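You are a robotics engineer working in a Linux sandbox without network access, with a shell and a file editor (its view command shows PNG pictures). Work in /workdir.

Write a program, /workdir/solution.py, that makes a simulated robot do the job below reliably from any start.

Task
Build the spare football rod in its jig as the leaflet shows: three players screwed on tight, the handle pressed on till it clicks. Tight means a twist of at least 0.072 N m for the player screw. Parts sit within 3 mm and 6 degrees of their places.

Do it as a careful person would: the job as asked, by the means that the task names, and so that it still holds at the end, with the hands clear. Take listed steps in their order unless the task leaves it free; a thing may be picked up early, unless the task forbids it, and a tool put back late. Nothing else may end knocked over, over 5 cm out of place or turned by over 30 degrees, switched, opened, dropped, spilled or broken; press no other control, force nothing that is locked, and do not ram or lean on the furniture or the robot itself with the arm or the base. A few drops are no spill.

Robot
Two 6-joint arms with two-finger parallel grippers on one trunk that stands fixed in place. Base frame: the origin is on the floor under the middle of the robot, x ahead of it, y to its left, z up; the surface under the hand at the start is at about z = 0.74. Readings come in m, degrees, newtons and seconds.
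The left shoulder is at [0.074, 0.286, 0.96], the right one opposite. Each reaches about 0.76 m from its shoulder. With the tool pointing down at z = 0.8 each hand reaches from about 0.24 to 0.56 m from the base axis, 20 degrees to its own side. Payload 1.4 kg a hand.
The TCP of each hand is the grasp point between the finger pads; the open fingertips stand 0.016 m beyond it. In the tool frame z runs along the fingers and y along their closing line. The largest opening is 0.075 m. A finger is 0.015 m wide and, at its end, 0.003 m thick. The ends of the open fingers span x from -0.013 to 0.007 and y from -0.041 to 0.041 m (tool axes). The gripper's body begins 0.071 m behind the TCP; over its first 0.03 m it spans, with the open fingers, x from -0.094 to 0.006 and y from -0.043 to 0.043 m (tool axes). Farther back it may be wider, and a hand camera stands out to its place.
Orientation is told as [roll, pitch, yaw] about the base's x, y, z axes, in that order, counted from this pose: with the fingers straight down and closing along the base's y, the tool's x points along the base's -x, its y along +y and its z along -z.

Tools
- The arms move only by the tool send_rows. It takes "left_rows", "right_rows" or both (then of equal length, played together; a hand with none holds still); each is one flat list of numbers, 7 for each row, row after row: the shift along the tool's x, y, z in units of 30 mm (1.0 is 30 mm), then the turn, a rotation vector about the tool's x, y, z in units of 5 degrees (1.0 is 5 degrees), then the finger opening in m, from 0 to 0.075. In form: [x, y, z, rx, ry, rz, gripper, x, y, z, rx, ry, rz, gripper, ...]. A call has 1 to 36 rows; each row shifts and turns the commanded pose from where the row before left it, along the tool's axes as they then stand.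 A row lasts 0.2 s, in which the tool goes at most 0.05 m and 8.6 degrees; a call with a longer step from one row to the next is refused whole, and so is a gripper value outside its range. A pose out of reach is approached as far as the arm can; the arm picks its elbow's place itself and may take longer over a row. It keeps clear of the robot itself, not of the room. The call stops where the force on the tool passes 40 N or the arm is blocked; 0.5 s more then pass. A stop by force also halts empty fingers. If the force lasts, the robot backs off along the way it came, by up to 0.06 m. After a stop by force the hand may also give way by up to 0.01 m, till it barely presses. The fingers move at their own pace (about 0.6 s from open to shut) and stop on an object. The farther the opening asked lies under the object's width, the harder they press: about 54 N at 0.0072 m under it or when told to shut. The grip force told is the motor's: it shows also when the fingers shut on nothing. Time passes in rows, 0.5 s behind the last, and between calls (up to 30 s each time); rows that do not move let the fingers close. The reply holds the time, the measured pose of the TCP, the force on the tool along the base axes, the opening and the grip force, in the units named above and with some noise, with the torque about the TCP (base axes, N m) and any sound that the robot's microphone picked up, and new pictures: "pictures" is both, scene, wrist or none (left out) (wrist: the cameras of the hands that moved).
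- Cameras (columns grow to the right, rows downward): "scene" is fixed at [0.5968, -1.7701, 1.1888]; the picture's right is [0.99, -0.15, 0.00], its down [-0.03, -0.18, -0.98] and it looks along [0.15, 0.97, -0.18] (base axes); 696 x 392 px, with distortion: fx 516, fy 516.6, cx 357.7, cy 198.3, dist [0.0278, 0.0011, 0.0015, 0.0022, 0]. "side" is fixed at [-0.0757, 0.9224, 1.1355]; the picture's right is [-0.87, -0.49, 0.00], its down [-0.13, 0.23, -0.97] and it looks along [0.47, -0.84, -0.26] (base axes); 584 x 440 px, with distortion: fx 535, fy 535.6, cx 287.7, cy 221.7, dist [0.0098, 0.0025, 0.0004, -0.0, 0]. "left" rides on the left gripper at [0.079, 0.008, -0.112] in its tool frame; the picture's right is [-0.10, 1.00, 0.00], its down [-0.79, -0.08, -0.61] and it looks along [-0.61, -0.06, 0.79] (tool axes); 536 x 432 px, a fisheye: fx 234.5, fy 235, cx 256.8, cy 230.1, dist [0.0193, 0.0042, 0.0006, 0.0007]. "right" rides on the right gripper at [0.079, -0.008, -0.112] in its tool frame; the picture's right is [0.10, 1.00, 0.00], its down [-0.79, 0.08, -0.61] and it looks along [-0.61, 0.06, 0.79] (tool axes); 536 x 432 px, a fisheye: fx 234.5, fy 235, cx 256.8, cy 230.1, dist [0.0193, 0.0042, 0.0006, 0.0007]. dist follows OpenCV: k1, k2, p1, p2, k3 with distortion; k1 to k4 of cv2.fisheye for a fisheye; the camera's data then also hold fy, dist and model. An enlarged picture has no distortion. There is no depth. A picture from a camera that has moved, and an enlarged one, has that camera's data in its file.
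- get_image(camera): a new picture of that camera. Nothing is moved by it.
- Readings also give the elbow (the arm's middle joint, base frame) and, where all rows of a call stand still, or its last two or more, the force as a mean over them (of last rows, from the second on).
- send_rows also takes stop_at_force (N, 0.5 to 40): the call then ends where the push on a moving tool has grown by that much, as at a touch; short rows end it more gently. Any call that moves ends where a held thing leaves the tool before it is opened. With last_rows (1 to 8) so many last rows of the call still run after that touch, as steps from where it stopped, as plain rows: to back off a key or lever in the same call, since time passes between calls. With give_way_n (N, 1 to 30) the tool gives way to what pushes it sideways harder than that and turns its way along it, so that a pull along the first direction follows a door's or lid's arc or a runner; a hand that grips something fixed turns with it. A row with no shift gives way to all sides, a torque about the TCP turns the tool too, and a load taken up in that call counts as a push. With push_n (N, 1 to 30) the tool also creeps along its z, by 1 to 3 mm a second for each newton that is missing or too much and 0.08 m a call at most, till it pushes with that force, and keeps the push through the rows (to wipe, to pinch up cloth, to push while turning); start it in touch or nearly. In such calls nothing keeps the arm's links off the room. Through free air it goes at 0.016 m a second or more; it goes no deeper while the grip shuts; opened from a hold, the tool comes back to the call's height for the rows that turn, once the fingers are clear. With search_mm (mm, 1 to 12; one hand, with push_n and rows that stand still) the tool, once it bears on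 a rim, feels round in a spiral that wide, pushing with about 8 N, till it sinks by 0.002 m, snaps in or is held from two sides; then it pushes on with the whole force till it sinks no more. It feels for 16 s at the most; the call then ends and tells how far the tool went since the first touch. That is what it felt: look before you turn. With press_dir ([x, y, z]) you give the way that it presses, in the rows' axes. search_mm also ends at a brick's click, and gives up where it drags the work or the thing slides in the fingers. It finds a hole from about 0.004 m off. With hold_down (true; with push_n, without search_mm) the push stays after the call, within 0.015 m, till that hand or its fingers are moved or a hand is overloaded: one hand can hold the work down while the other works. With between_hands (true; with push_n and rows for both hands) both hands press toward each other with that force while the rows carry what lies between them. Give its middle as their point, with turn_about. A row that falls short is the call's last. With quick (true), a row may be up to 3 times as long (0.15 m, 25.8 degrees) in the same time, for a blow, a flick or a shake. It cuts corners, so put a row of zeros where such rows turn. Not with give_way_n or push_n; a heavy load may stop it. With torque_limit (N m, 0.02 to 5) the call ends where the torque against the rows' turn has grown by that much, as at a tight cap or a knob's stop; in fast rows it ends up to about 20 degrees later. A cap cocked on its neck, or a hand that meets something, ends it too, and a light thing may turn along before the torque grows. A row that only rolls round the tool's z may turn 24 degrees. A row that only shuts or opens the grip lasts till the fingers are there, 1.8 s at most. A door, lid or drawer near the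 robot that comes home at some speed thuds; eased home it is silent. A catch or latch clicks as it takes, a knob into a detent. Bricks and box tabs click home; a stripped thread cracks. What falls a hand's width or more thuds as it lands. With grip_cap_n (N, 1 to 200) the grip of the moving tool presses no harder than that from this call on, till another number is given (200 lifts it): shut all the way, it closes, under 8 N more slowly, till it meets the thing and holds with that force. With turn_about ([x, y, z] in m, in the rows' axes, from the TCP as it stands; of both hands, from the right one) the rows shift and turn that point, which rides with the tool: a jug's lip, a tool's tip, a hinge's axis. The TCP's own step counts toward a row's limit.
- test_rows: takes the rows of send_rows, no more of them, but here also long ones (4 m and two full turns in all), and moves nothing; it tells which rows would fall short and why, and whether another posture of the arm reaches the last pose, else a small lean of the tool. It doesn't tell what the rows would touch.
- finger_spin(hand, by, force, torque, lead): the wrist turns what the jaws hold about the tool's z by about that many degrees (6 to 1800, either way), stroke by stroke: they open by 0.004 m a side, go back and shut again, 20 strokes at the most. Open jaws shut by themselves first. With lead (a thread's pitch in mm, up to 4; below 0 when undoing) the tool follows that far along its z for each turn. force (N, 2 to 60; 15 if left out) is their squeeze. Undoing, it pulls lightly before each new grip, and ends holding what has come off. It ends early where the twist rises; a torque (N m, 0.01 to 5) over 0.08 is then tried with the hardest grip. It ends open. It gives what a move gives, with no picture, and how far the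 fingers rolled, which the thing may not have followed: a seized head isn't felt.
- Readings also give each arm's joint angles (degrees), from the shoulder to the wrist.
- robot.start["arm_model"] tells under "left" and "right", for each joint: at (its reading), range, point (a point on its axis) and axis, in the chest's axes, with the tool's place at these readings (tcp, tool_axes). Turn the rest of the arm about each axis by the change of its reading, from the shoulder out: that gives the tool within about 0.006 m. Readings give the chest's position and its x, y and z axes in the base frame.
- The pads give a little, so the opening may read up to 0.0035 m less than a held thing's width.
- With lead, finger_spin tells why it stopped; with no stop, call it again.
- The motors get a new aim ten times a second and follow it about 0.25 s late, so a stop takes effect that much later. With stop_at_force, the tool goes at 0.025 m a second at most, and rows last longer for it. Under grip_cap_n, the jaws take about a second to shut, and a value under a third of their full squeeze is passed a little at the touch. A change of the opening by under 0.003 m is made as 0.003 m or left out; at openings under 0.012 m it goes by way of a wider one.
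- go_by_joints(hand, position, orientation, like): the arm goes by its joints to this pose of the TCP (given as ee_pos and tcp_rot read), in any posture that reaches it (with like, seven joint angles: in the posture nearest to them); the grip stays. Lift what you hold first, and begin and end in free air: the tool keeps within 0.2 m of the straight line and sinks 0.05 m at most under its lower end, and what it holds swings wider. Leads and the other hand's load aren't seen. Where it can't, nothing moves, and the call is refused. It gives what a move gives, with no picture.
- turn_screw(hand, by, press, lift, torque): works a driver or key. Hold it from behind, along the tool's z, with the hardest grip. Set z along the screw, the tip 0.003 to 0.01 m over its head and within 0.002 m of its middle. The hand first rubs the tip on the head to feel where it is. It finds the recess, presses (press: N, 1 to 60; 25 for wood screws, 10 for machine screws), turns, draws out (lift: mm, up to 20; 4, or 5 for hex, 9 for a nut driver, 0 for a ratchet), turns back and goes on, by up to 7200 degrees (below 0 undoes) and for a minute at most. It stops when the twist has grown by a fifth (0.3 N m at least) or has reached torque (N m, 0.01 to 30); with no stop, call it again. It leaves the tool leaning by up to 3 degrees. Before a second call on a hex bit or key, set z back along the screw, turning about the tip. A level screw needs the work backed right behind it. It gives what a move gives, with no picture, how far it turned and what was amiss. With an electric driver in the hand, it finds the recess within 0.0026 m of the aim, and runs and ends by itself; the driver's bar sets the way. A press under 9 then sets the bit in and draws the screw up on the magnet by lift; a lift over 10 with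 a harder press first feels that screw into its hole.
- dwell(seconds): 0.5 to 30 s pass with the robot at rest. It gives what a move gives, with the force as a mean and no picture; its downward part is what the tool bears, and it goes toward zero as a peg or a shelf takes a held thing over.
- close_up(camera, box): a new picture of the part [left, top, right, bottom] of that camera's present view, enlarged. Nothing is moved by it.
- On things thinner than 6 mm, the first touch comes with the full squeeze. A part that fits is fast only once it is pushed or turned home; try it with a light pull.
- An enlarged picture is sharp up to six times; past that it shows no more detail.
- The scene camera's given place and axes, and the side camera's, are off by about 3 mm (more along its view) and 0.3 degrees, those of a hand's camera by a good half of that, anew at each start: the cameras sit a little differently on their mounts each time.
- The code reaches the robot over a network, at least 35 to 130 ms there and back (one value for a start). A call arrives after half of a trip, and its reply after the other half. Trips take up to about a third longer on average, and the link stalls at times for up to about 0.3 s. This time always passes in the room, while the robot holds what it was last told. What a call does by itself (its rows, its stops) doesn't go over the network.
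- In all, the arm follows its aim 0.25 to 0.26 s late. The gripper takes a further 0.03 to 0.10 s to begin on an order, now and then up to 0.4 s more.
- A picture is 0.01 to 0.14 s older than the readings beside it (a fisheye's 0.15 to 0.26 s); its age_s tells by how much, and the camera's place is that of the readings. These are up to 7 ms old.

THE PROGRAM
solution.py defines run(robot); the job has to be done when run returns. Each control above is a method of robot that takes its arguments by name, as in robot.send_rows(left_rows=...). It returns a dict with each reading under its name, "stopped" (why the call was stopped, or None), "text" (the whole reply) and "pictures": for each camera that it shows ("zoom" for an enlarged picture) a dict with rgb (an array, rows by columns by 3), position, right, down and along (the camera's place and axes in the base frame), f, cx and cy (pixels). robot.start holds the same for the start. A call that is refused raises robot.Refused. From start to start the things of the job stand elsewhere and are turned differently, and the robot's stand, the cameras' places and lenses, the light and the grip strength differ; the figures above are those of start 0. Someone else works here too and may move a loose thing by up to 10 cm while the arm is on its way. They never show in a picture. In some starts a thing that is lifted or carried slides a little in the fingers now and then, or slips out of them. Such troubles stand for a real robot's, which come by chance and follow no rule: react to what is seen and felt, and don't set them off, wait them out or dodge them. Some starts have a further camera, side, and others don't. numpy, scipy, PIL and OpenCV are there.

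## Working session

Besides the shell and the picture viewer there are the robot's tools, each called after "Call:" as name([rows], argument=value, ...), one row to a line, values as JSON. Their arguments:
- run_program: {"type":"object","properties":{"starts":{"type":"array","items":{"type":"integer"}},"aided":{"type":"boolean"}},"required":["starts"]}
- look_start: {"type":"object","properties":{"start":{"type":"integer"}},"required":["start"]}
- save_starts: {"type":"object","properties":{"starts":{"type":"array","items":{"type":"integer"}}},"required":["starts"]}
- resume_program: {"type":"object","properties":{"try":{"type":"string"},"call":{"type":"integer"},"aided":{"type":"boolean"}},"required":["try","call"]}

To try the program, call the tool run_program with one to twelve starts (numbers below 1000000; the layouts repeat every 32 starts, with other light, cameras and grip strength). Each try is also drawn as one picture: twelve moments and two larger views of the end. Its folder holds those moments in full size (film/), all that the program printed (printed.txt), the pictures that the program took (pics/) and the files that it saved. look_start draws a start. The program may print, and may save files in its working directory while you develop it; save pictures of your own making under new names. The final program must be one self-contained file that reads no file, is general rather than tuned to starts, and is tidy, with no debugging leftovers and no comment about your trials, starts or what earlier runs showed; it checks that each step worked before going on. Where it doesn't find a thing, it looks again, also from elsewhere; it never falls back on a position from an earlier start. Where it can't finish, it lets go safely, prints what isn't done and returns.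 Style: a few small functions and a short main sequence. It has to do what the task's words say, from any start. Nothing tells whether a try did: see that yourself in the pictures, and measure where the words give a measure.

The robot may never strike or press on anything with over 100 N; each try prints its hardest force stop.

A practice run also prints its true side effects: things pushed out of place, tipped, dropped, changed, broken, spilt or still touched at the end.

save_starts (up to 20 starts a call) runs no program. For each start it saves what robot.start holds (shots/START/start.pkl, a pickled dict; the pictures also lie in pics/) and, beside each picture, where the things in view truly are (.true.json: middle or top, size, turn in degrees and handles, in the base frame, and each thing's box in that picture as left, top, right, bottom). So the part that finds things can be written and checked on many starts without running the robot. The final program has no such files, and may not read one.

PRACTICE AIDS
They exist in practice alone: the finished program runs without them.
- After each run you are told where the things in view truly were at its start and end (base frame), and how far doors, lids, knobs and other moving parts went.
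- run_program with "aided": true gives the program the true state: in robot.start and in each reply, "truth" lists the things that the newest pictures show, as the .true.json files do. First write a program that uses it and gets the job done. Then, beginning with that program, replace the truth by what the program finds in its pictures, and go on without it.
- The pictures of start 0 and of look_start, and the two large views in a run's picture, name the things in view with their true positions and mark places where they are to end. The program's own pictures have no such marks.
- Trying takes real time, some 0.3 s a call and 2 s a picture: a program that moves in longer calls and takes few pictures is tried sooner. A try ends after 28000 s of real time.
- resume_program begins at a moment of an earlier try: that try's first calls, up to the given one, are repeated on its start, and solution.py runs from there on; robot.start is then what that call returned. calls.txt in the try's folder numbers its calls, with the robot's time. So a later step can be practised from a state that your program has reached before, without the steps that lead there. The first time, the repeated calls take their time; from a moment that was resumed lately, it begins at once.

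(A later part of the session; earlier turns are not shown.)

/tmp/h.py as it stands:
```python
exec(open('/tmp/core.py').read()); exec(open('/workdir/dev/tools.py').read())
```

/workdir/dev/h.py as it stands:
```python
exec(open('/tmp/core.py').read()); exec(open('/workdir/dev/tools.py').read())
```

Call:
run_program(starts=[14,15,16,17,19,21,46,47,48,51,39,52], aided=true)

```text
start 14: the program ran to its end; ended at 2154 s after 1161 calls; force stops 1, the hardest at 40 N; side effects: none; picture: runs/042_start14/film.png
truly, at the start (base frame, m): drilled steel rod middle [0.623, 0.076, 0.762], turned 87.0 degrees; player back half middle [0.311, 0.346, 0.749], turned 3.0 degrees; player front half middle [0.325, -0.088, 0.747], turned 5.0 degrees; player back half middle [0.33, 0.203, 0.749], turned -2.0 degrees; player front half middle [0.36, -0.274, 0.747], turned 13.0 degrees; player back half middle [0.327, 0.06, 0.749], turned 165.0 degrees; player front half middle [0.39, -0.515, 0.747], turned 145.0 degrees; player screw middle [0.393, -0.1, 0.743], turned 179.0 degrees; player screw middle [0.427, -0.38, 0.743], turned 129.0 degrees; rod handle middle [0.551, -0.321, 0.756], turned -106.0 degrees; cross screwdriver middle [0.444, 0.435, 0.755], turned -28.0 degrees; screw block middle [0.435, -0.29, 0.75], turned -90.0 degrees; electric cross screwdriver middle [0.55, -0.441, 0.899], turned 0.0 degrees; way bar (green end pushed in: it drives in; red: o middle [0.55, -0.445, 0.848], slid to 0.005 (shut -0.005, open 0.005); electric cross screwdriver shaft middle [0.55, -0.44, 0.795], turned to -0.0 degrees (shut 0.0, open 360.0); tool block middle [0.55, -0.44, 0.775], turned 0.0 degrees
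truly, at the end (base frame, m): drilled steel rod middle [0.495, 0.011, 0.784], turned 1.0 degrees; player back half middle [0.475, 0.04, 0.779], turned -90.0 degrees; player front half middle [0.474, 0.229, 0.791], turned -91.0 degrees; player back half middle [0.474, 0.23, 0.779], turned -90.0 degrees; player front half middle [0.475, -0.151, 0.791], turned -90.0 degrees; player back half middle [0.476, -0.15, 0.779], turned -90.0 degrees; player front half middle [0.475, 0.04, 0.791], turned -90.0 degrees; player screw middle [0.495, 0.04, 0.786], turned 23.0 degrees; player screw middle [0.496, -0.15, 0.786], turned -60.0 degrees; player screw middle [0.494, 0.23, 0.786], turned -89.0 degrees; rod handle middle [0.496, -0.294, 0.784], turned 0.0 degrees; cross screwdriver middle [0.444, 0.435, 0.755], turned -28.0 degrees; electric cross screwdriver middle [0.55, -0.441, 0.899], turned 0.0 degrees; way bar (green end pushed in: it drives in; red: o middle [0.55, -0.445, 0.848], slid to 0.005 (shut -0.005, open 0.005); screw block middle [0.435, -0.29, 0.75], turned -90.0 degrees; electric cross screwdriver shaft middle [0.55, -0.44, 0.795], turned to -0.0 degrees (shut 0.0, open 360.0)
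truly, parts that move: way bar (green end pushed in: it drives in; red: o slides from -5 (shut) to 5 (open) mm: 5 at the start, 5 to 5 on the way, 5 at the end; electric cross screwdriver shaft turns from 0 (shut) to 360 (open) degrees: -0 at the start, -0 to -0 on the way, -0 at the end
tightening the left screw: the arm was stopped: stopped in row 8 (left hand): the force on the tool passed its limit at 40 N (the readings are from after the stop); the commanded pose is now the measured one
The rod is built.

start 15: the program ran to its end; ended at 2558 s after 1381 calls; force stops 0; side effects: none; picture: runs/042_start15/film.png
truly, at the start (base frame, m): drilled steel rod middle [0.605, 0.09, 0.762], turned 90.0 degrees; player back half middle [0.305, 0.374, 0.749], turned 1.0 degrees; player front half middle [0.356, 0.011, 0.747], turned -72.0 degrees; player back half middle [0.411, 0.351, 0.749], turned 95.0 degrees; player front half middle [0.354, -0.167, 0.747], turned 0.0 degrees; player back half middle [0.365, 0.188, 0.749], turned -1.0 degrees; player front half middle [0.41, -0.42, 0.747], turned -123.0 degrees; player screw middle [0.367, -0.274, 0.743], turned 160.0 degrees; player screw middle [0.36, -0.325, 0.743], turned -140.0 degrees; rod handle middle [0.561, -0.285, 0.756], turned -106.0 degrees; screw block middle [0.435, -0.29, 0.75], turned -90.0 degrees; electric cross screwdriver middle [0.55, -0.441, 0.899], turned 0.0 degrees; cross screwdriver middle [0.479, 0.44, 0.755], turned 9.0 degrees; way bar (green end pushed in: it drives in; red: o middle [0.55, -0.446, 0.848], slid to 0.005 (shut -0.005, open 0.005); electric cross screwdriver shaft middle [0.55, -0.44, 0.795], turned to -0.0 degrees (shut 0.0, open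 360.0); tool block middle [0.55, -0.44, 0.775], turned 0.0 degrees
truly, at the end (base frame, m): drilled steel rod middle [0.494, 0.01, 0.784], turned 179.0 degrees; player back half middle [0.475, -0.15, 0.779], turned -90.0 degrees; player front half middle [0.474, 0.231, 0.791], turned -90.0 degrees; player back half middle [0.475, 0.04, 0.779], turned -90.0 degrees; player front half middle [0.475, -0.149, 0.791], turned -90.0 degrees; player back half middle [0.475, 0.23, 0.779], turned -90.0 degrees; player front half middle [0.474, 0.04, 0.791], turned -90.0 degrees; player screw middle [0.495, 0.23, 0.786], turned 27.0 degrees; player screw middle [0.495, -0.15, 0.786], turned -98.0 degrees; rod handle middle [0.495, -0.295, 0.784], turned 179.0 degrees; cross screwdriver middle [0.479, 0.44, 0.755], turned 9.0 degrees; electric cross screwdriver middle [0.55, -0.441, 0.899], turned 0.0 degrees; way bar (green end pushed in: it drives in; red: o middle [0.55, -0.446, 0.848], slid to 0.005 (shut -0.005, open 0.005); screw block middle [0.435, -0.29, 0.75], turned -90.0 degrees; electric cross screwdriver shaft middle [0.55, -0.44, 0.795], turned to -0.0 degrees (shut 0.0, open 360.0); tool block middle [0.55, -0.44, 0.775], turned 0.0 degrees
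truly, parts that move: way bar (green end pushed in: it drives in; red: o slides from -5 (shut) to 5 (open) mm: 5 at the start, 5 to 5 on the way, 5 at the end; electric cross screwdriver shaft turns from 0 (shut) to 360 (open) degrees: -0 at the start, -0 to -0 on the way, -0 at the end
setting the middle screw: it is not where it was
setting the middle screw: a pose is out of reach
setting the middle screw: it is not where it was
setting the middle screw: the fingers did not shut on it
The rod is built.

start 16: the program ran to its end; ended at 1213 s after 790 calls; force stops 0; side effects: none; picture: runs/042_start16/film.png
truly, at the start (base frame, m): drilled steel rod middle [0.627, 0.195, 0.762], turned 93.0 degrees; player back half middle [0.383, 0.661, 0.749], turned 77.0 degrees; player front half middle [0.382, 0.169, 0.747], turned 178.0 degrees; player back half middle [0.295, 0.207, 0.749], turned -9.0 degrees; player front half middle [0.334, -0.156, 0.747], turned 100.0 degrees; player back half middle [0.386, 0.314, 0.749], turned 174.0 degrees; player front half middle [0.394, -0.308, 0.747], turned -74.0 degrees; player screw middle [0.321, -0.214, 0.743], turned -174.0 degrees; player screw middle [0.395, -0.236, 0.743], turned 137.0 degrees; player screw middle [0.691, -0.099, 0.743], turned -168.0 degrees; rod handle middle [0.51, -0.105, 0.756], turned -80.0 degrees; electric cross screwdriver middle [0.55, -0.291, 0.899], turned 0.0 degrees; screw block middle [0.435, -0.14, 0.75], turned -90.0 degrees; electric cross screwdriver shaft middle [0.55, -0.29, 0.795], turned to -0.0 degrees (shut 0.0, open 360.0); tool block middle [0.55, -0.29, 0.775], turned 0.0 degrees; cross screwdriver middle [0.558, 0.579, 0.755], turned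 -24.0 degrees
truly, at the end (base frame, m): drilled steel rod middle [0.495, 0.16, 0.784], turned 4.0 degrees; player back half middle [0.475, 0.19, 0.779], turned -90.0 degrees; player front half middle [0.475, 0.38, 0.791], turned -90.0 degrees; player back half middle [0.475, 0.38, 0.779], turned -90.0 degrees; player front half middle [0.475, 0.19, 0.791], turned -90.0 degrees; player back half middle [0.475, 0.0, 0.779], turned -90.0 degrees; player front half middle [0.475, 0.001, 0.791], turned -89.0 degrees; player screw middle [0.495, 0.38, 0.791], turned -172.0 degrees; player screw middle [0.495, 0.0, 0.791], turned -39.0 degrees; player screw middle [0.701, -0.113, 0.743], turned 73.0 degrees; rod handle middle [0.531, -0.189, 0.756], turned 30.0 degrees; electric cross screwdriver middle [0.55, -0.292, 0.899], turned -1.0 degrees; way bar (green end pushed in: it drives in; red: o middle [0.55, -0.297, 0.848], slid to 0.005 (shut -0.005, open 0.005); cross screwdriver middle [0.558, 0.579, 0.755], turned -24.0 degrees
truly, parts that move: electric cross screwdriver shaft turns from 0 (shut) to 360 (open) degrees: -0 at the start, -0 to -0 on the way, 0 at the end; way bar (green end pushed in: it drives in; red: o slides from -5 (shut) to 5 (open) mm: 5 at the start, 5 to 5 on the way, 5 at the end
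setting the right screw: it is not where it was
setting the middle screw: it is not where it was
setting the middle screw: it is not where it was
setting the middle screw: the fingers did not shut on it
setting the middle screw: it is not where it was
setting the middle screw: it is not where it was
setting the middle screw: it is not where it was
setting the middle screw: it is not where it was
setting the middle screw: it is not where it was
Not done: setting the middle screw, tightening the left screw, tightening the right screw, tightening the middle screw, the handle.

start 17: the program ran to its end; ended at 2149 s after 1110 calls; force stops 0; side effects: none; picture: runs/042_start17/film.png
truly, at the start (base frame, m): drilled steel rod middle [0.569, 0.168, 0.762], turned 88.0 degrees; player back half middle [0.3, 0.371, 0.749], turned -48.0 degrees; player front half middle [0.288, -0.03, 0.747], turned 0.0 degrees; player back half middle [0.296, 0.233, 0.749], turned -66.0 degrees; player front half middle [0.294, -0.162, 0.747], turned 167.0 degrees; player back half middle [0.284, 0.088, 0.749], turned 56.0 degrees; player front half middle [0.277, -0.3, 0.747], turned -43.0 degrees; player screw middle [0.526, -0.191, 0.743], turned -89.0 degrees; player screw middle [0.37, -0.449, 0.743], turned -127.0 degrees; rod handle middle [0.607, -0.235, 0.756], turned -112.0 degrees; electric cross screwdriver middle [0.5, -0.391, 0.899], turned 0.0 degrees; way bar (green end pushed in: it drives in; red: o middle [0.5, -0.396, 0.848], slid to 0.005 (shut -0.005, open 0.005); electric cross screwdriver shaft middle [0.5, -0.39, 0.795], turned to -0.0 degrees (shut 0.0, open 360.0); screw block middle [0.385, -0.24, 0.75], turned -90.0 degrees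; tool block middle [0.5, -0.39, 0.775], turned 0.0 degrees; cross screwdriver middle [0.389, 0.484, 0.755], turned 9.0 degrees
truly, at the end (base frame, m): drilled steel rod middle [0.444, 0.06, 0.784], turned 1.0 degrees; player back half middle [0.425, 0.09, 0.779], turned -90.0 degrees; player front half middle [0.425, -0.1, 0.791], turned -90.0 degrees; player back half middle [0.425, 0.28, 0.779], turned -90.0 degrees; player front half middle [0.424, 0.281, 0.791], turned -90.0 degrees; player back half middle [0.425, -0.1, 0.779], turned -90.0 degrees; player front half middle [0.424, 0.09, 0.791], turned -89.0 degrees; player screw middle [0.445, 0.28, 0.786], turned -27.0 degrees; player screw middle [0.445, -0.1, 0.786], turned 42.0 degrees; rod handle middle [0.445, -0.245, 0.784], turned 7.0 degrees; cross screwdriver middle [0.389, 0.484, 0.755], turned 9.0 degrees; electric cross screwdriver middle [0.5, -0.391, 0.899], turned 0.0 degrees; way bar (green end pushed in: it drives in; red: o middle [0.5, -0.396, 0.848], slid to 0.005 (shut -0.005, open 0.005); electric cross screwdriver shaft middle [0.5, -0.39, 0.795], turned to -0.0 degrees (shut 0.0, open 360.0); tool block middle [0.5, -0.39, 0.775], turned 0.0 degrees; screw block middle [0.385, -0.24, 0.75], turned -90.0 degrees
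truly, parts that move: way bar (green end pushed in: it drives in; red: o slides from -5 (shut) to 5 (open) mm: 5 at the start, 5 to 5 on the way, 5 at the end; electric cross screwdriver shaft turns from 0 (shut) to 360 (open) degrees: -0 at the start, -0 to -0 on the way, -0 at the end
The rod is built.

start 19: the program ran to its end; ended at 2338 s after 1274 calls; force stops 0; side effects: none; picture: runs/042_start19/film.png
truly, at the start (base frame, m): drilled steel rod middle [0.627, 0.241, 0.762], turned 87.0 degrees; player back half middle [0.311, 0.501, 0.749], turned 2.0 degrees; player front half middle [0.368, 0.015, 0.747], turned 171.0 degrees; player back half middle [0.343, 0.384, 0.749], turned -74.0 degrees; player front half middle [0.343, -0.104, 0.747], turned -127.0 degrees; player back half middle [0.353, 0.226, 0.749], turned -8.0 degrees; player front half middle [0.444, -0.313, 0.747], turned 178.0 degrees; player screw middle [0.313, 0.039, 0.743], turned 141.0 degrees; rod handle middle [0.552, -0.167, 0.756], turned -91.0 degrees; screw block middle [0.435, -0.14, 0.75], turned -90.0 degrees; electric cross screwdriver middle [0.55, -0.291, 0.899], turned 0.0 degrees; way bar (green end pushed in: it drives in; red: o middle [0.55, -0.295, 0.848], slid to 0.005 (shut -0.005, open 0.005); electric cross screwdriver shaft middle [0.55, -0.29, 0.795], turned to -0.0 degrees (shut 0.0, open 360.0); tool block middle [0.55, -0.29, 0.775], turned 0.0 degrees; rod rest middle [0.627, 0.241, 0.751], turned -93.0 degrees
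truly, at the end (base frame, m): drilled steel rod middle [0.495, 0.16, 0.784], turned 4.0 degrees; player back half middle [0.475, 0.19, 0.779], turned -90.0 degrees; player front half middle [0.474, 0.379, 0.791], turned -90.0 degrees; player back half middle [0.474, 0.38, 0.779], turned -90.0 degrees; player front half middle [0.476, -0.001, 0.791], turned -90.0 degrees; player back half middle [0.475, 0.0, 0.779], turned -90.0 degrees; player front half middle [0.475, 0.19, 0.791], turned -90.0 degrees; player screw middle [0.494, 0.38, 0.786], turned -20.0 degrees; rod handle middle [0.496, -0.145, 0.784], turned 0.0 degrees; cross screwdriver middle [0.498, 0.594, 0.755], turned -2.0 degrees; electric cross screwdriver middle [0.55, -0.291, 0.899], turned 0.0 degrees; way bar (green end pushed in: it drives in; red: o middle [0.55, -0.295, 0.848], slid to 0.005 (shut -0.005, open 0.005)
truly, parts that move: way bar (green end pushed in: it drives in; red: o slides from -5 (shut) to 5 (open) mm: 5 at the start, 5 to 5 on the way, 5 at the end; electric cross screwdriver shaft turns from 0 (shut) to 360 (open) degrees: -0 at the start, -0 to -0 on the way, -0 at the end
setting the middle screw: the arm was stopped: stopped in row 18 (right hand): the held thing left the tool; the commanded pose is now the measured one
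The rod is built.

start 21: the program ran to its end; ended at 1994 s after 1072 calls; force stops 0; side effects: none; picture: runs/042_start21/film.png
truly, at the start (base frame, m): drilled steel rod middle [0.628, 0.213, 0.762], turned 91.0 degrees; player back half middle [0.329, 0.45, 0.749], turned 7.0 degrees; player front half middle [0.353, 0.067, 0.747], turned -91.0 degrees; player back half middle [0.358, 0.301, 0.749], turned -18.0 degrees; player front half middle [0.341, -0.027, 0.747], turned -166.0 degrees; player back half middle [0.356, 0.17, 0.749], turned -3.0 degrees; player front half middle [0.392, -0.344, 0.747], turned -116.0 degrees; player screw middle [0.369, -0.199, 0.743], turned -166.0 degrees; player screw middle [0.378, -0.239, 0.743], turned 114.0 degrees; rod handle middle [0.555, -0.198, 0.756], turned -89.0 degrees; screw block middle [0.435, -0.19, 0.75], turned -90.0 degrees; electric cross screwdriver middle [0.55, -0.341, 0.899], turned 0.0 degrees; way bar (green end pushed in: it drives in; red: o middle [0.55, -0.345, 0.848], slid to 0.005 (shut -0.005, open 0.005); electric cross screwdriver shaft middle [0.55, -0.34, 0.795], turned to -0.0 degrees (shut 0.0, open 360.0); tool block middle [0.55, -0.34, 0.775], turned 0.0 degrees; rod rest middle [0.628, 0.213, 0.751], turned -89.0 degrees
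truly, at the end (base frame, m): drilled steel rod middle [0.495, 0.111, 0.784], turned 1.0 degrees; player back half middle [0.475, 0.14, 0.779], turned -90.0 degrees; player front half middle [0.475, 0.33, 0.791], turned -90.0 degrees; player back half middle [0.475, 0.33, 0.779], turned -90.0 degrees; player front half middle [0.475, -0.05, 0.791], turned -90.0 degrees; player back half middle [0.476, -0.05, 0.779], turned -90.0 degrees; player front half middle [0.475, 0.14, 0.791], turned -90.0 degrees; player screw middle [0.495, 0.33, 0.786], turned -165.0 degrees; player screw middle [0.496, -0.05, 0.786], turned -51.0 degrees; rod handle middle [0.496, -0.194, 0.784], turned 0.0 degrees; cross screwdriver middle [0.477, 0.49, 0.755], turned -26.0 degrees; electric cross screwdriver middle [0.55, -0.341, 0.899], turned 0.0 degrees; way bar (green end pushed in: it drives in; red: o middle [0.55, -0.345, 0.848], slid to 0.005 (shut -0.005, open 0.005); electric cross screwdriver shaft middle [0.55, -0.34, 0.795], turned to -0.0 degrees (shut 0.0, open 360.0); tool block middle [0.55, -0.34, 0.775], turned 0.0 degrees; screw block middle [0.435, -0.19, 0.75], turned -90.0 degrees
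truly, parts that move: way bar (green end pushed in: it drives in; red: o slides from -5 (shut) to 5 (open) mm: 5 at the start, 5 to 5 on the way, 5 at the end; electric cross screwdriver shaft turns from 0 (shut) to 360 (open) degrees: -0 at the start, -0 to -0 on the way, -0 at the end
The rod is built.

start 46: the program ran to its end; ended at 2510 s after 1416 calls; force stops 1, the hardest at 40 N; side effects: none; picture: runs/042_start46/film.png
truly, at the start (base frame, m): drilled steel rod middle [0.623, 0.076, 0.762], turned 87.0 degrees; player back half middle [0.311, 0.346, 0.749], turned 3.0 degrees; player front half middle [0.325, -0.088, 0.747], turned 5.0 degrees; player back half middle [0.33, 0.203, 0.749], turned -2.0 degrees; player front half middle [0.36, -0.274, 0.747], turned 13.0 degrees; player back half middle [0.327, 0.06, 0.749], turned 165.0 degrees; player front half middle [0.39, -0.515, 0.747], turned 145.0 degrees; player screw middle [0.393, -0.1, 0.743], turned 179.0 degrees; player screw middle [0.427, -0.38, 0.743], turned 129.0 degrees; rod handle middle [0.551, -0.321, 0.756], turned -106.0 degrees; cross screwdriver middle [0.444, 0.435, 0.755], turned -28.0 degrees; screw block middle [0.435, -0.29, 0.75], turned -90.0 degrees; electric cross screwdriver middle [0.55, -0.441, 0.899], turned 0.0 degrees; way bar (green end pushed in: it drives in; red: o middle [0.55, -0.445, 0.848], slid to 0.005 (shut -0.005, open 0.005); electric cross screwdriver shaft middle [0.55, -0.44, 0.795], turned to -0.0 degrees (shut 0.0, open 360.0); tool block middle [0.55, -0.44, 0.775], turned 0.0 degrees
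truly, at the end (base frame, m): drilled steel rod middle [0.495, 0.01, 0.784], turned 179.0 degrees; player back half middle [0.475, 0.04, 0.779], turned -90.0 degrees; player front half middle [0.475, 0.23, 0.791], turned -90.0 degrees; player back half middle [0.474, 0.23, 0.779], turned -90.0 degrees; player front half middle [0.475, -0.15, 0.791], turned -90.0 degrees; player back half middle [0.476, -0.15, 0.779], turned -90.0 degrees; player front half middle [0.475, 0.041, 0.791], turned -89.0 degrees; player screw middle [0.495, 0.04, 0.786], turned -49.0 degrees; player screw middle [0.496, -0.15, 0.786], turned 45.0 degrees; player screw middle [0.494, 0.23, 0.786], turned -68.0 degrees; rod handle middle [0.496, -0.295, 0.784], turned 0.0 degrees; cross screwdriver middle [0.444, 0.435, 0.755], turned -28.0 degrees; electric cross screwdriver middle [0.55, -0.441, 0.899], turned 0.0 degrees; way bar (green end pushed in: it drives in; red: o middle [0.55, -0.445, 0.848], slid to 0.005 (shut -0.005, open 0.005); screw block middle [0.435, -0.29, 0.75], turned -90.0 degrees; electric cross screwdriver shaft middle [0.55, -0.44, 0.795], turned to -0.0 degrees (shut 0.0, open 360.0)
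truly, parts that move: way bar (green end pushed in: it drives in; red: o slides from -5 (shut) to 5 (open) mm: 5 at the start, 5 to 5 on the way, 5 at the end; electric cross screwdriver shaft turns from 0 (shut) to 360 (open) degrees: -0 at the start, -0 to -0 on the way, -0 at the end
the left front half: it is not where it was
setting the right screw: the arm was stopped: stopped in row 1 (right hand): the held thing left the tool; the commanded pose is now the measured one
setting the middle screw: the arm was stopped: stopped in row 2 (left hand): the force on the tool passed its limit at 40 N (the readings are from after the stop); the commanded pose is now the measured one
The rod is built.

start 47: the program ran to its end; ended at 2253 s after 1218 calls; force stops 0; side effects: none; picture: runs/042_start47/film.png
truly, at the start (base frame, m): drilled steel rod middle [0.605, 0.09, 0.762], turned 90.0 degrees; player back half middle [0.305, 0.374, 0.749], turned 1.0 degrees; player front half middle [0.356, 0.012, 0.747], turned -72.0 degrees; player back half middle [0.41, 0.351, 0.749], turned 95.0 degrees; player front half middle [0.354, -0.167, 0.747], turned 0.0 degrees; player back half middle [0.365, 0.188, 0.749], turned -1.0 degrees; player front half middle [0.41, -0.42, 0.747], turned -123.0 degrees; player screw middle [0.367, -0.274, 0.743], turned 160.0 degrees; player screw middle [0.36, -0.325, 0.743], turned -140.0 degrees; rod handle middle [0.561, -0.284, 0.756], turned -106.0 degrees; screw block middle [0.435, -0.29, 0.75], turned -90.0 degrees; electric cross screwdriver middle [0.55, -0.441, 0.899], turned 0.0 degrees; way bar (green end pushed in: it drives in; red: o middle [0.55, -0.445, 0.848], slid to 0.005 (shut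 -0.005, open 0.005); electric cross screwdriver shaft middle [0.55, -0.44, 0.795], turned to -0.0 degrees (shut 0.0, open 360.0); tool block middle [0.55, -0.44, 0.775], turned 0.0 degrees; rod rest middle [0.605, 0.09, 0.751], turned -90.0 degrees
truly, at the end (base frame, m): drilled steel rod middle [0.495, 0.011, 0.784], turned 51.0 degrees; player back half middle [0.475, -0.15, 0.779], turned -90.0 degrees; player front half middle [0.475, 0.23, 0.791], turned -91.0 degrees; player back half middle [0.475, 0.04, 0.779], turned -89.0 degrees; player front half middle [0.475, -0.15, 0.791], turned -90.0 degrees; player back half middle [0.475, 0.23, 0.779], turned -90.0 degrees; player front half middle [0.475, 0.04, 0.791], turned -90.0 degrees; player screw middle [0.495, 0.23, 0.786], turned -17.0 degrees; player screw middle [0.495, -0.15, 0.786], turned -72.0 degrees; rod handle middle [0.495, -0.294, 0.784], turned 177.0 degrees; cross screwdriver middle [0.479, 0.441, 0.755], turned 10.0 degrees; electric cross screwdriver middle [0.55, -0.441, 0.899], turned 0.0 degrees; way bar (green end pushed in: it drives in; red: o middle [0.55, -0.445, 0.848], slid to 0.005 (shut -0.005, open 0.005); screw block middle [0.435, -0.29, 0.75], turned -90.0 degrees; electric cross screwdriver shaft middle [0.55, -0.44, 0.795], turned to -0.0 degrees (shut 0.0, open 360.0); tool block middle [0.55, -0.44, 0.775], turned 0.0 degrees
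truly, parts that move: way bar (green end pushed in: it drives in; red: o slides from -5 (shut) to 5 (open) mm: 5 at the start, 5 to 5 on the way, 5 at the end; electric cross screwdriver shaft turns from 0 (shut) to 360 (open) degrees: -0 at the start, -0 to -0 on the way, -0 at the end
setting the middle screw: it has moved
setting the middle screw: the fingers did not shut on it
The rod is built.

start 48: the program ran to its end; ended at 1203 s after 776 calls; force stops 0; side effects: none; picture: runs/042_start48/film.png
truly, at the start (base frame, m): drilled steel rod middle [0.627, 0.195, 0.762], turned 93.0 degrees; player back half middle [0.383, 0.661, 0.749], turned 77.0 degrees; player front half middle [0.382, 0.169, 0.747], turned 178.0 degrees; player back half middle [0.295, 0.207, 0.749], turned -9.0 degrees; player front half middle [0.334, -0.156, 0.747], turned 100.0 degrees; player back half middle [0.386, 0.314, 0.749], turned 174.0 degrees; player front half middle [0.394, -0.308, 0.747], turned -74.0 degrees; player screw middle [0.321, -0.214, 0.743], turned -174.0 degrees; player screw middle [0.395, -0.236, 0.743], turned 137.0 degrees; player screw middle [0.691, -0.099, 0.743], turned -168.0 degrees; rod handle middle [0.51, -0.105, 0.756], turned -80.0 degrees; electric cross screwdriver middle [0.55, -0.291, 0.899], turned 0.0 degrees; screw block middle [0.435, -0.14, 0.75], turned -90.0 degrees; way bar (green end pushed in: it drives in; red: o middle [0.55, -0.296, 0.848], slid to 0.005 (shut -0.005, open 0.005); electric cross screwdriver shaft middle [0.55, -0.29, 0.795], turned to -0.0 degrees (shut 0.0, open 360.0); cross screwdriver middle [0.558, 0.579, 0.755], turned -24.0 degrees
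truly, at the end (base frame, m): drilled steel rod middle [0.495, 0.16, 0.784], turned 4.0 degrees; player back half middle [0.475, 0.19, 0.779], turned -89.0 degrees; player front half middle [0.475, 0.188, 0.791], turned -91.0 degrees; player back half middle [0.475, 0.38, 0.779], turned -90.0 degrees; player front half middle [0.475, 0.38, 0.791], turned -90.0 degrees; player back half middle [0.475, 0.0, 0.779], turned -90.0 degrees; player front half middle [0.475, 0.001, 0.791], turned -90.0 degrees; player screw middle [0.495, 0.38, 0.791], turned 164.0 degrees; player screw middle [0.495, 0.0, 0.791], turned -111.0 degrees; player screw middle [0.691, -0.099, 0.743], turned -168.0 degrees; rod handle middle [0.531, -0.19, 0.756], turned 60.0 degrees; electric cross screwdriver middle [0.55, -0.291, 0.899], turned 0.0 degrees; way bar (green end pushed in: it drives in; red: o middle [0.55, -0.296, 0.848], slid to 0.005 (shut -0.005, open 0.005); cross screwdriver middle [0.558, 0.579, 0.755], turned -24.0 degrees
truly, parts that move: way bar (green end pushed in: it drives in; red: o slides from -5 (shut) to 5 (open) mm: 5 at the start, 5 to 5 on the way, 5 at the end; electric cross screwdriver shaft turns from 0 (shut) to 360 (open) degrees: -0 at the start, -0 to -0 on the way, -0 at the end
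setting the middle screw: it is not where it was
setting the middle screw: it is not where it was
setting the middle screw: it is not where it was
setting the middle screw: it is not where it was
setting the middle screw: it is not where it was
setting the middle screw: it is not where it was
setting the middle screw: it is not where it was
setting the middle screw: it is not where it was
Not done: setting the middle screw, tightening the left screw, tightening the right screw, tightening the middle screw, the handle.

start 51: the program ran to its end; ended at 2469 s after 1409 calls; force stops 2, the hardest at 72 N; side effects: none; picture: runs/042_start51/film.png
truly, at the start (base frame, m): drilled steel rod middle [0.627, 0.24, 0.762], turned 87.0 degrees; player back half middle [0.311, 0.5, 0.749], turned 2.0 degrees; player front half middle [0.368, 0.015, 0.747], turned 171.0 degrees; player back half middle [0.343, 0.383, 0.749], turned -74.0 degrees; player front half middle [0.343, -0.104, 0.747], turned -127.0 degrees; player back half middle [0.353, 0.225, 0.749], turned -8.0 degrees; player front half middle [0.443, -0.313, 0.747], turned 178.0 degrees; player screw middle [0.457, -0.061, 0.743], turned 137.0 degrees; player screw middle [0.313, 0.039, 0.743], turned 141.0 degrees; player screw middle [0.732, -0.092, 0.743], turned 159.0 degrees; rod handle middle [0.552, -0.168, 0.756], turned -91.0 degrees; screw block middle [0.435, -0.14, 0.75], turned -90.0 degrees; electric cross screwdriver middle [0.55, -0.291, 0.899], turned 0.0 degrees; way bar (green end pushed in: it drives in; red: o middle [0.55, -0.296, 0.848], slid to 0.005 (shut -0.005, open 0.005); electric cross screwdriver shaft middle [0.55, -0.29, 0.795], turned to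 -0.0 degrees (shut 0.0, open 360.0); tool block middle [0.55, -0.29, 0.775], turned 0.0 degrees
truly, at the end (base frame, m): drilled steel rod middle [0.495, 0.16, 0.784], turned 93.0 degrees; player back half middle [0.475, 0.19, 0.779], turned -90.0 degrees; player front half middle [0.474, 0.379, 0.791], turned -90.0 degrees; player back half middle [0.475, 0.38, 0.779], turned -90.0 degrees; player front half middle [0.475, 0.001, 0.791], turned -90.0 degrees; player back half middle [0.475, 0.0, 0.779], turned -90.0 degrees; player front half middle [0.475, 0.19, 0.791], turned -90.0 degrees; player screw middle [0.495, 0.38, 0.786], turned -54.0 degrees; player screw middle [0.495, 0.19, 0.786], turned -1.0 degrees; rod handle middle [0.496, -0.145, 0.784], turned 0.0 degrees; cross screwdriver middle [0.499, 0.594, 0.755], turned -2.0 degrees; electric cross screwdriver middle [0.55, -0.291, 0.899], turned 0.0 degrees; way bar (green end pushed in: it drives in; red: o middle [0.55, -0.296, 0.848], slid to 0.005 (shut -0.005, open 0.005)
truly, parts that move: way bar (green end pushed in: it drives in; red: o slides from -5 (shut) to 5 (open) mm: 5 at the start, 5 to 5 on the way, 5 at the end; electric cross screwdriver shaft turns from 0 (shut) to 360 (open) degrees: -0 at the start, -0 to -0 on the way, -0 at the end
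setting the middle screw: the arm was stopped: stopped in row 8 (right hand): the force on the tool passed its limit at 40 N (the readings are from after the stop); the commanded pose is now the measured one
tightening the right screw: the arm was stopped: stopped in row 12 (right hand): the force on the tool passed its limit at 72 N (the readings are from after the stop); the commanded pose is now the measured one
The rod is built.

start 39: the program ran to its end; ended at 594 s after 392 calls; force stops 0; side effects: none; picture: runs/042_start39/film.png
truly, at the start (base frame, m): drilled steel rod middle [0.605, 0.24, 0.762], turned 90.0 degrees; player back half middle [0.33, 0.541, 0.749], turned 0.0 degrees; player front half middle [0.356, 0.115, 0.747], turned -10.0 degrees; player back half middle [0.377, 0.261, 0.749], turned -17.0 degrees; player front half middle [0.365, -0.02, 0.747], turned -9.0 degrees; player back half middle [0.655, 0.168, 0.749], turned -180.0 degrees; player front half middle [0.368, -0.337, 0.747], turned -151.0 degrees; player screw middle [0.305, -0.142, 0.743], turned -69.0 degrees; player screw middle [0.502, -0.105, 0.743], turned 7.0 degrees; rod handle middle [0.593, -0.158, 0.756], turned -73.0 degrees; screw block middle [0.435, -0.14, 0.75], turned -90.0 degrees; electric cross screwdriver middle [0.55, -0.291, 0.899], turned 0.0 degrees; cross screwdriver middle [0.477, 0.537, 0.755], turned 20.0 degrees; way bar (green end pushed in: it drives in; red: o middle [0.55, -0.295, 0.848], slid to 0.005 (shut -0.005, open 0.005); electric cross screwdriver shaft middle [0.55, -0.29, 0.795], turned to -0.0 degrees (shut 0.0, open 360.0); tool block middle [0.55, -0.29, 0.775], turned 0.0 degrees
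truly, at the end (base frame, m): drilled steel rod middle [0.607, 0.24, 0.762], turned 179.0 degrees; player back half middle [0.475, 0.38, 0.779], turned -90.0 degrees; player front half middle [0.356, 0.115, 0.747], turned -10.0 degrees; player back half middle [0.475, 0.0, 0.779], turned -90.0 degrees; player front half middle [0.365, -0.02, 0.747], turned -9.0 degrees; player back half middle [0.475, 0.191, 0.779], turned -90.0 degrees; player front half middle [0.368, -0.337, 0.747], turned -151.0 degrees; player screw middle [0.305, -0.142, 0.743], turned -69.0 degrees; player screw middle [0.38, -0.132, 0.743], turned -137.0 degrees; player screw middle [0.649, -0.056, 0.743], turned -115.0 degrees; rod handle middle [0.593, -0.158, 0.756], turned -73.0 degrees; cross screwdriver middle [0.477, 0.537, 0.755], turned 20.0 degrees; electric cross screwdriver middle [0.55, -0.291, 0.899], turned 0.0 degrees; way bar (green end pushed in: it drives in; red: o middle [0.55, -0.295, 0.848], slid to 0.005 (shut -0.005, open 0.005); electric cross screwdriver shaft middle [0.55, -0.29, 0.795], turned to -0.0 degrees (shut 0.0, open 360.0)
truly, parts that move: way bar (green end pushed in: it drives in; red: o slides from -5 (shut) to 5 (open) mm: 5 at the start, 5 to 5 on the way, 5 at the end; electric cross screwdriver shaft turns from 0 (shut) to 360 (open) degrees: -0 at the start, -0 to -0 on the way, -0 at the end
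the rod: the arm was stopped: stopped in row 6 (left hand): the held thing left the tool; the commanded pose is now the measured one
the rod: the fingers did not shut on it
the rod: the fingers did not shut on it
the rod: the fingers did not shut on it
the rod: the fingers did not shut on it
the rod: the rod is not where it was
the rod: the fingers did not shut on it
the rod: the fingers did not shut on it
Not done: the rod, the left front half, the right front half, the middle front half, setting the left screw, setting the right screw, setting the middle screw, tightening the left screw, tightening the right screw, tightening the middle screw, the handle.

start 52: the program ran to its end; ended at 2146 s after 1148 calls; force stops 0; side effects: none; picture: runs/042_start52/film.png
truly, at the start (base frame, m): drilled steel rod middle [0.589, 0.088, 0.762], turned 91.0 degrees; player back half middle [0.345, 0.53, 0.749], turned -110.0 degrees; player front half middle [0.31, -0.041, 0.747], turned 7.0 degrees; player back half middle [0.346, 0.246, 0.749], turned 150.0 degrees; player front half middle [0.357, -0.153, 0.747], turned -88.0 degrees; player back half middle [0.334, 0.086, 0.749], turned 107.0 degrees; player front half middle [0.348, -0.351, 0.747], turned -69.0 degrees; player screw middle [0.376, 0.005, 0.743], turned -161.0 degrees; player screw middle [0.651, -0.133, 0.743], turned 26.0 degrees; rod handle middle [0.53, -0.286, 0.756], turned -90.0 degrees; electric cross screwdriver middle [0.55, -0.391, 0.899], turned 0.0 degrees; screw block middle [0.435, -0.24, 0.75], turned -90.0 degrees; way bar (green end pushed in: it drives in; red: o middle [0.55, -0.396, 0.848], slid to 0.005 (shut -0.005, open 0.005); electric cross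 screwdriver shaft middle [0.55, -0.39, 0.795], turned to -0.0 degrees (shut 0.0, open 360.0); tool block middle [0.55, -0.39, 0.775], turned 0.0 degrees; cross screwdriver middle [0.562, 0.479, 0.755], turned -3.0 degrees
truly, at the end (base frame, m): drilled steel rod middle [0.495, 0.06, 0.784], turned 102.0 degrees; player back half middle [0.475, -0.1, 0.779], turned -90.0 degrees; player front half middle [0.474, -0.1, 0.791], turned -90.0 degrees; player back half middle [0.475, 0.28, 0.779], turned -90.0 degrees; player front half middle [0.475, 0.28, 0.791], turned -90.0 degrees; player back half middle [0.475, 0.09, 0.779], turned -90.0 degrees; player front half middle [0.475, 0.089, 0.791], turned -90.0 degrees; player screw middle [0.495, 0.28, 0.786], turned 6.0 degrees; player screw middle [0.495, 0.09, 0.786], turned 4.0 degrees; rod handle middle [0.494, -0.245, 0.784], turned 178.0 degrees; electric cross screwdriver middle [0.55, -0.391, 0.899], turned 0.0 degrees; way bar (green end pushed in: it drives in; red: o middle [0.55, -0.396, 0.848], slid to 0.005 (shut -0.005, open 0.005); electric cross screwdriver shaft middle [0.55, -0.39, 0.795], turned to -0.0 degrees (shut 0.0, open 360.0); screw block middle [0.435, -0.24, 0.75], turned -90.0 degrees; tool block middle [0.55, -0.39, 0.775], turned 0.0 degrees; cross screwdriver middle [0.562, 0.479, 0.755], turned -3.0 degrees
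truly, parts that move: way bar (green end pushed in: it drives in; red: o slides from -5 (shut) to 5 (open) mm: 5 at the start, 5 to 5 on the way, 5 at the end; electric cross screwdriver shaft turns from 0 (shut) to 360 (open) degrees: -0 at the start, -0 to -0 on the way, -0 at the end
setting the middle screw: the fingers did not shut on it
The rod is built.
```

```bash
cd /workdir; for s in 14 46 51 19; do echo == $s; grep -E "TROUBLE|HEARD|STOPPED" runs/042_start$s/notes.txt | cut -c1-170; done; cat n.sh
```

```text
== 14
[648] STOPPED stopped in row 8 (left hand): the force on the tool passed its limit at 40 N (the readings are from after the stop); the commanded pose is now the measured 
[649] TROUBLE tightening the left screw the arm was stopped: stopped in row 8 (left hand): the force on the tool passed its limit at 40 N (the readings are from after the
[1149] HEARD snap
== 46
[262] TROUBLE the left front half it is not where it was
[461] STOPPED stopped in row 1 (right hand): the held thing left the tool; the commanded pose is now the measured one
[462] TROUBLE setting the right screw the arm was stopped: stopped in row 1 (right hand): the held thing left the tool; the commanded pose is now the measured one
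[554] STOPPED stopped in row 2 (left hand): the force on the tool passed its limit at 40 N (the readings are from after the stop); the commanded pose is now the measured 
[555] TROUBLE setting the middle screw the arm was stopped: stopped in row 2 (left hand): the force on the tool passed its limit at 40 N (the readings are from after the 
[1404] HEARD snap
== 51
[489] STOPPED stopped in row 8 (right hand): the force on the tool passed its limit at 40 N (the readings are from after the stop); the commanded pose is now the measured
[490] TROUBLE setting the middle screw the arm was stopped: stopped in row 8 (right hand): the force on the tool passed its limit at 40 N (the readings are from after the
[955] STOPPED stopped in row 12 (right hand): the force on the tool passed its limit at 72 N (the readings are from after the stop); the commanded pose is now the measure
[956] TROUBLE tightening the right screw the arm was stopped: stopped in row 12 (right hand): the force on the tool passed its limit at 72 N (the readings are from after 
[1397] HEARD snap
== 19
[535] STOPPED stopped in row 18 (right hand): the held thing left the tool; the commanded pose is now the measured one
[536] TROUBLE setting the middle screw the arm was stopped: stopped in row 18 (right hand): the held thing left the tool; the commanded pose is now the measured one
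[1262] HEARD snap
#!/bin/bash
# n.sh RUN FROM TO [grep -v pattern]: notes between two call numbers
awk -v a=$2 -v b=$3 '{n=substr($1,2)+0; if(n>=a && n<=b) print}' /workdir/runs/$1/notes.txt | grep -v "${4:-fix jig}" | cut -c1-${W:-140}
```

```bash
cd /workdir; n=$(grep -n "STEP 12 " runs/042_start48/notes.txt | cut -d: -f1); tail -n +$n runs/042_start48/notes.txt | cut -c1-190 | grep -v " fix " | head -60
```

```text
[580] STEP 12 setting the middle screw clock 841.5 900.7
[583] v124 near screw 0.65 (209.1 -286.4 -39.2 | -0.0 4.3 -168.1) moved [-3.2 -2.9 -0.1  0.   0.   0. ]
[583] v124 refine screw 0.90 (207.3 -287.1 -39.4 | -0.0 4.4 -168.4) moved [ 1.9  0.2 -0.   0.   0.  -0.3]
[583] PLAN 22.0 right screw (207.3 -287.1 -39.4 | -0.0 4.4 -168.4) grip (29.4 -1.7 12.3 | -1.6 -45.8 166.2) 0.026 to (-140.0 -35.0 -39.2 | 0.0 4.3 -90.0) False
[587] v125 near screw 0.17 (216.6 -288.2 -39.2 | 0.0 4.4 175.6) moved [ -8.8   3.   -0.5   1.2  -0.  -16. ]
[587] TROUBLE setting the middle screw it is not where it was
[590] STEP 112 setting the middle screw clock 841.5 911.7
[593] v126 near screw 0.58 (210.8 -286.1 -39.2 | 0.0 4.3 -168.4) moved [-3.6 -0.3 -0.1  0.  -0.   0. ]
[593] v126 refine screw 0.87 (209.5 -286.5 -39.3 | -0.0 4.3 -168.4) moved [ 1.4  0.2 -0.   0.  -0.  -0. ]
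[593] PLAN 36.2 right screw (209.5 -286.5 -39.3 | -0.0 4.3 -168.4) grip (29.4 -1.7 12.3 | -1.6 -45.8 166.2) 0.026 to (-140.0 -35.0 -39.2 | 0.0 4.3 -90.0) False
[597] v127 near screw 0.19 (199.5 -283.0 -39.2 | 0.0 4.3 -156.4) moved [ 9.  -5.4  0.8 -0.9  0.  12. ]
[597] TROUBLE setting the middle screw it is not where it was
[600] STEP 212 setting the middle screw clock 841.5 921.7
[603] v128 near screw 0.56 (210.5 -286.0 -39.2 | 0.0 4.4 -168.4) moved [-1.1 -0.3  0.   0.   0.   0. ]
[603] v128 refine screw 0.82 (209.3 -286.4 -39.3 | 0.0 4.4 -168.4) moved [ 1.2  0.1 -0.   0.   0.   0. ]
[603] PLAN 37.2 right screw (209.3 -286.4 -39.3 | 0.0 4.4 -168.4) grip (29.6 2.6 16.4 | -10.1 -46.5 -127.2) 0.0478 to (-157.5 -97.0 -39.2 | 0.0 4.3 -120.0) False
[607] v129 near screw 0.20 (206.8 -291.4 -39.2 | 0.0 4.4 -168.4) moved [ 3.4  4.4  0.4 -0.  -0.  -0. ]
[607] TROUBLE setting the middle screw it is not where it was
[610] STEP 312 setting the middle screw clock 841.5 932.2
[661] v144 near screw 0.57 (209.2 -286.4 -39.2 | 0.0 4.3 -168.0) moved [ 1.4 -0.8  0.1  0.   0.  -0. ]
[661] v144 refine screw 0.90 (207.6 -286.9 -39.4 | -0.0 4.4 -168.3) moved [ 1.7  0.2 -0.   0.   0.  -0.3]
[666] v145 near screw 0.00 (286.4 383.4 -39.2 | 0.0 4.4 -124.0) moved [   2.2    5.4    0.2   13.7    0.  -179.5]
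[671] v146 near screw 0.65 (211.1 -291.5 -39.2 | 0.0 4.3 -168.3) moved [-2.5  5.1 -0.   0.  -0.   0. ]
[671] v146 refine screw 0.87 (209.4 -292.0 -39.3 | -0.0 4.4 -168.6) moved [ 1.8  0.2 -0.   0.   0.  -0.3]
[671] PLAN 22.0 right screw (209.4 -292.0 -39.3 | -0.0 4.4 -168.6) grip (29.4 -1.7 12.3 | -1.6 -45.8 166.2) 0.026 to (-140.0 -35.0 -39.2 | 0.0 4.3 -90.0) False
[675] v147 near screw 0.21 (200.2 -291.2 -39.2 | 0.0 4.3 179.4) moved [  8.8  -2.7   0.8   0.9  -0.  -12. ]
[675] TROUBLE setting the middle screw it is not where it was
[678] STEP 412 setting the middle screw clock 1044.9 1060.6
[681] v148 near screw 0.59 (209.9 -286.0 -39.2 | 0.0 4.3 -168.6) moved [-1.7 -5.8  0.   0.  -0.   0. ]
[681] v148 refine screw 0.87 (208.9 -286.1 -39.3 | 0.0 4.3 -168.3) moved [ 0.9 -0.2 -0.   0.  -0.   0.3]
[681] PLAN 34.9 right screw (208.9 -286.1 -39.3 | 0.0 4.3 -168.3) grip (29.6 2.6 16.4 | -10.1 -46.5 -127.2) 0.0478 to (-182.5 -97.0 -39.2 | 0.0 4.3 -120.0) False
[685] v149 near screw 0.22 (214.9 -280.8 -39.2 | 0.0 4.4 -144.3) moved [-6.9 -3.9 -0.4 -1.8  0.  23.9]
[685] TROUBLE setting the middle screw it is not where it was
[688] STEP 512 setting the middle screw clock 1044.9 1071.1
[690] v150 near screw 0.61 (209.9 -287.5 -39.2 | 0.0 4.3 -168.3) moved [-0.7  1.7  0.  -0.   0.  -0. ]
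[690] v150 refine screw 0.87 (209.1 -287.7 -39.3 | 0.0 4.3 -168.2) moved [ 0.9  0.  -0.   0.  -0.   0.1]
[690] PLAN 38.6 right screw (209.1 -287.7 -39.3 | 0.0 4.3 -168.2) grip (29.4 -1.7 12.3 | -1.6 -45.8 166.2) 0.026 to (-140.0 -35.0 -39.2 | 0.0 4.3 -90.0) False
[694] v151 near screw 0.21 (198.6 -282.7 -39.2 | -0.0 4.4 -156.2) moved [ 9.2 -7.   0.8 -0.9  0.  12. ]
[694] TROUBLE setting the middle screw it is not where it was
[697] STEP 612 setting the middle screw clock 1044.9 1081.7
[749] v166 near screw 0.60 (209.7 -286.4 -39.2 | 0.0 4.3 -168.0) moved [-0.1 -0.5 -0.   0.   0.  -0. ]
[749] v166 refine screw 0.88 (208.2 -286.8 -39.3 | -0.0 4.3 -168.2) moved [ 1.5  0.1 -0.   0.  -0.  -0.2]
[752] v167 near screw 0.00 (-94.5 -173.0 -39.2 | 0.0 4.3 -92.0) moved [   9.9    0.3    0.8   13.7    0.  -179.5]
[755] v168 near screw 0.64 (207.7 -282.8 -39.2 | 0.0 4.4 -168.2) moved [-0.3 -4.   0.1  0.   0.   0. ]
[755] v168 refine screw 0.92 (206.4 -283.1 -39.3 | 0.0 4.4 -167.9) moved [ 1.4 -0.  -0.  -0.   0.   0.3]
[755] PLAN 21.9 right screw (206.4 -283.1 -39.3 | 0.0 4.4 -167.9) grip (29.4 -1.7 12.3 | -1.6 -45.8 166.2) 0.026 to (-140.0 -35.0 -39.2 | 0.0 4.3 -90.0) False
[759] v169 near screw 0.21 (200.2 -290.7 -39.2 | 0.0 4.3 -179.9) moved [  7.6   6.1   0.7   0.9  -0.  -12. ]
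[759] TROUBLE setting the middle screw it is not where it was
[762] STEP 712 setting the middle screw clock 1157.9 1182.8
[765] v170 near screw 0.59 (210.9 -285.6 -39.2 | 0.0 4.4 -167.9) moved [-3.9  3.4 -0.2 -0.  -0.  -0. ]
[765] v170 refine screw 0.87 (209.7 -286.0 -39.3 | -0.0 4.4 -168.4) moved [ 1.3  0.2 -0.   0.   0.  -0.5]
[765] PLAN 35.4 right screw (209.7 -286.0 -39.3 | -0.0 4.4 -168.4) grip (29.4 -1.7 12.3 | -1.6 -45.8 166.2) 0.026 to (-140.0 -35.0 -39.2 | 0.0 4.3 -90.0) False
[769] v171 near screw 0.19 (199.3 -282.0 -39.2 | 0.0 4.3 -156.4) moved [ 9.4 -6.   0.8 -0.9 -0.  12. ]
[769] TROUBLE setting the middle screw it is not where it was
```

```bash
cd /workdir; python3 show.py 042_start48 3 0.75 124 125 129 bare; cat show.py
```

```text
import sys
exec(open('/workdir/dev/h.py').read())
a=sys.argv; show(a[1],[int(x) for x in a[4:] if x!='bare'],cols=int(a[2]),scale=float(a[3]),bare='bare' in a)
```

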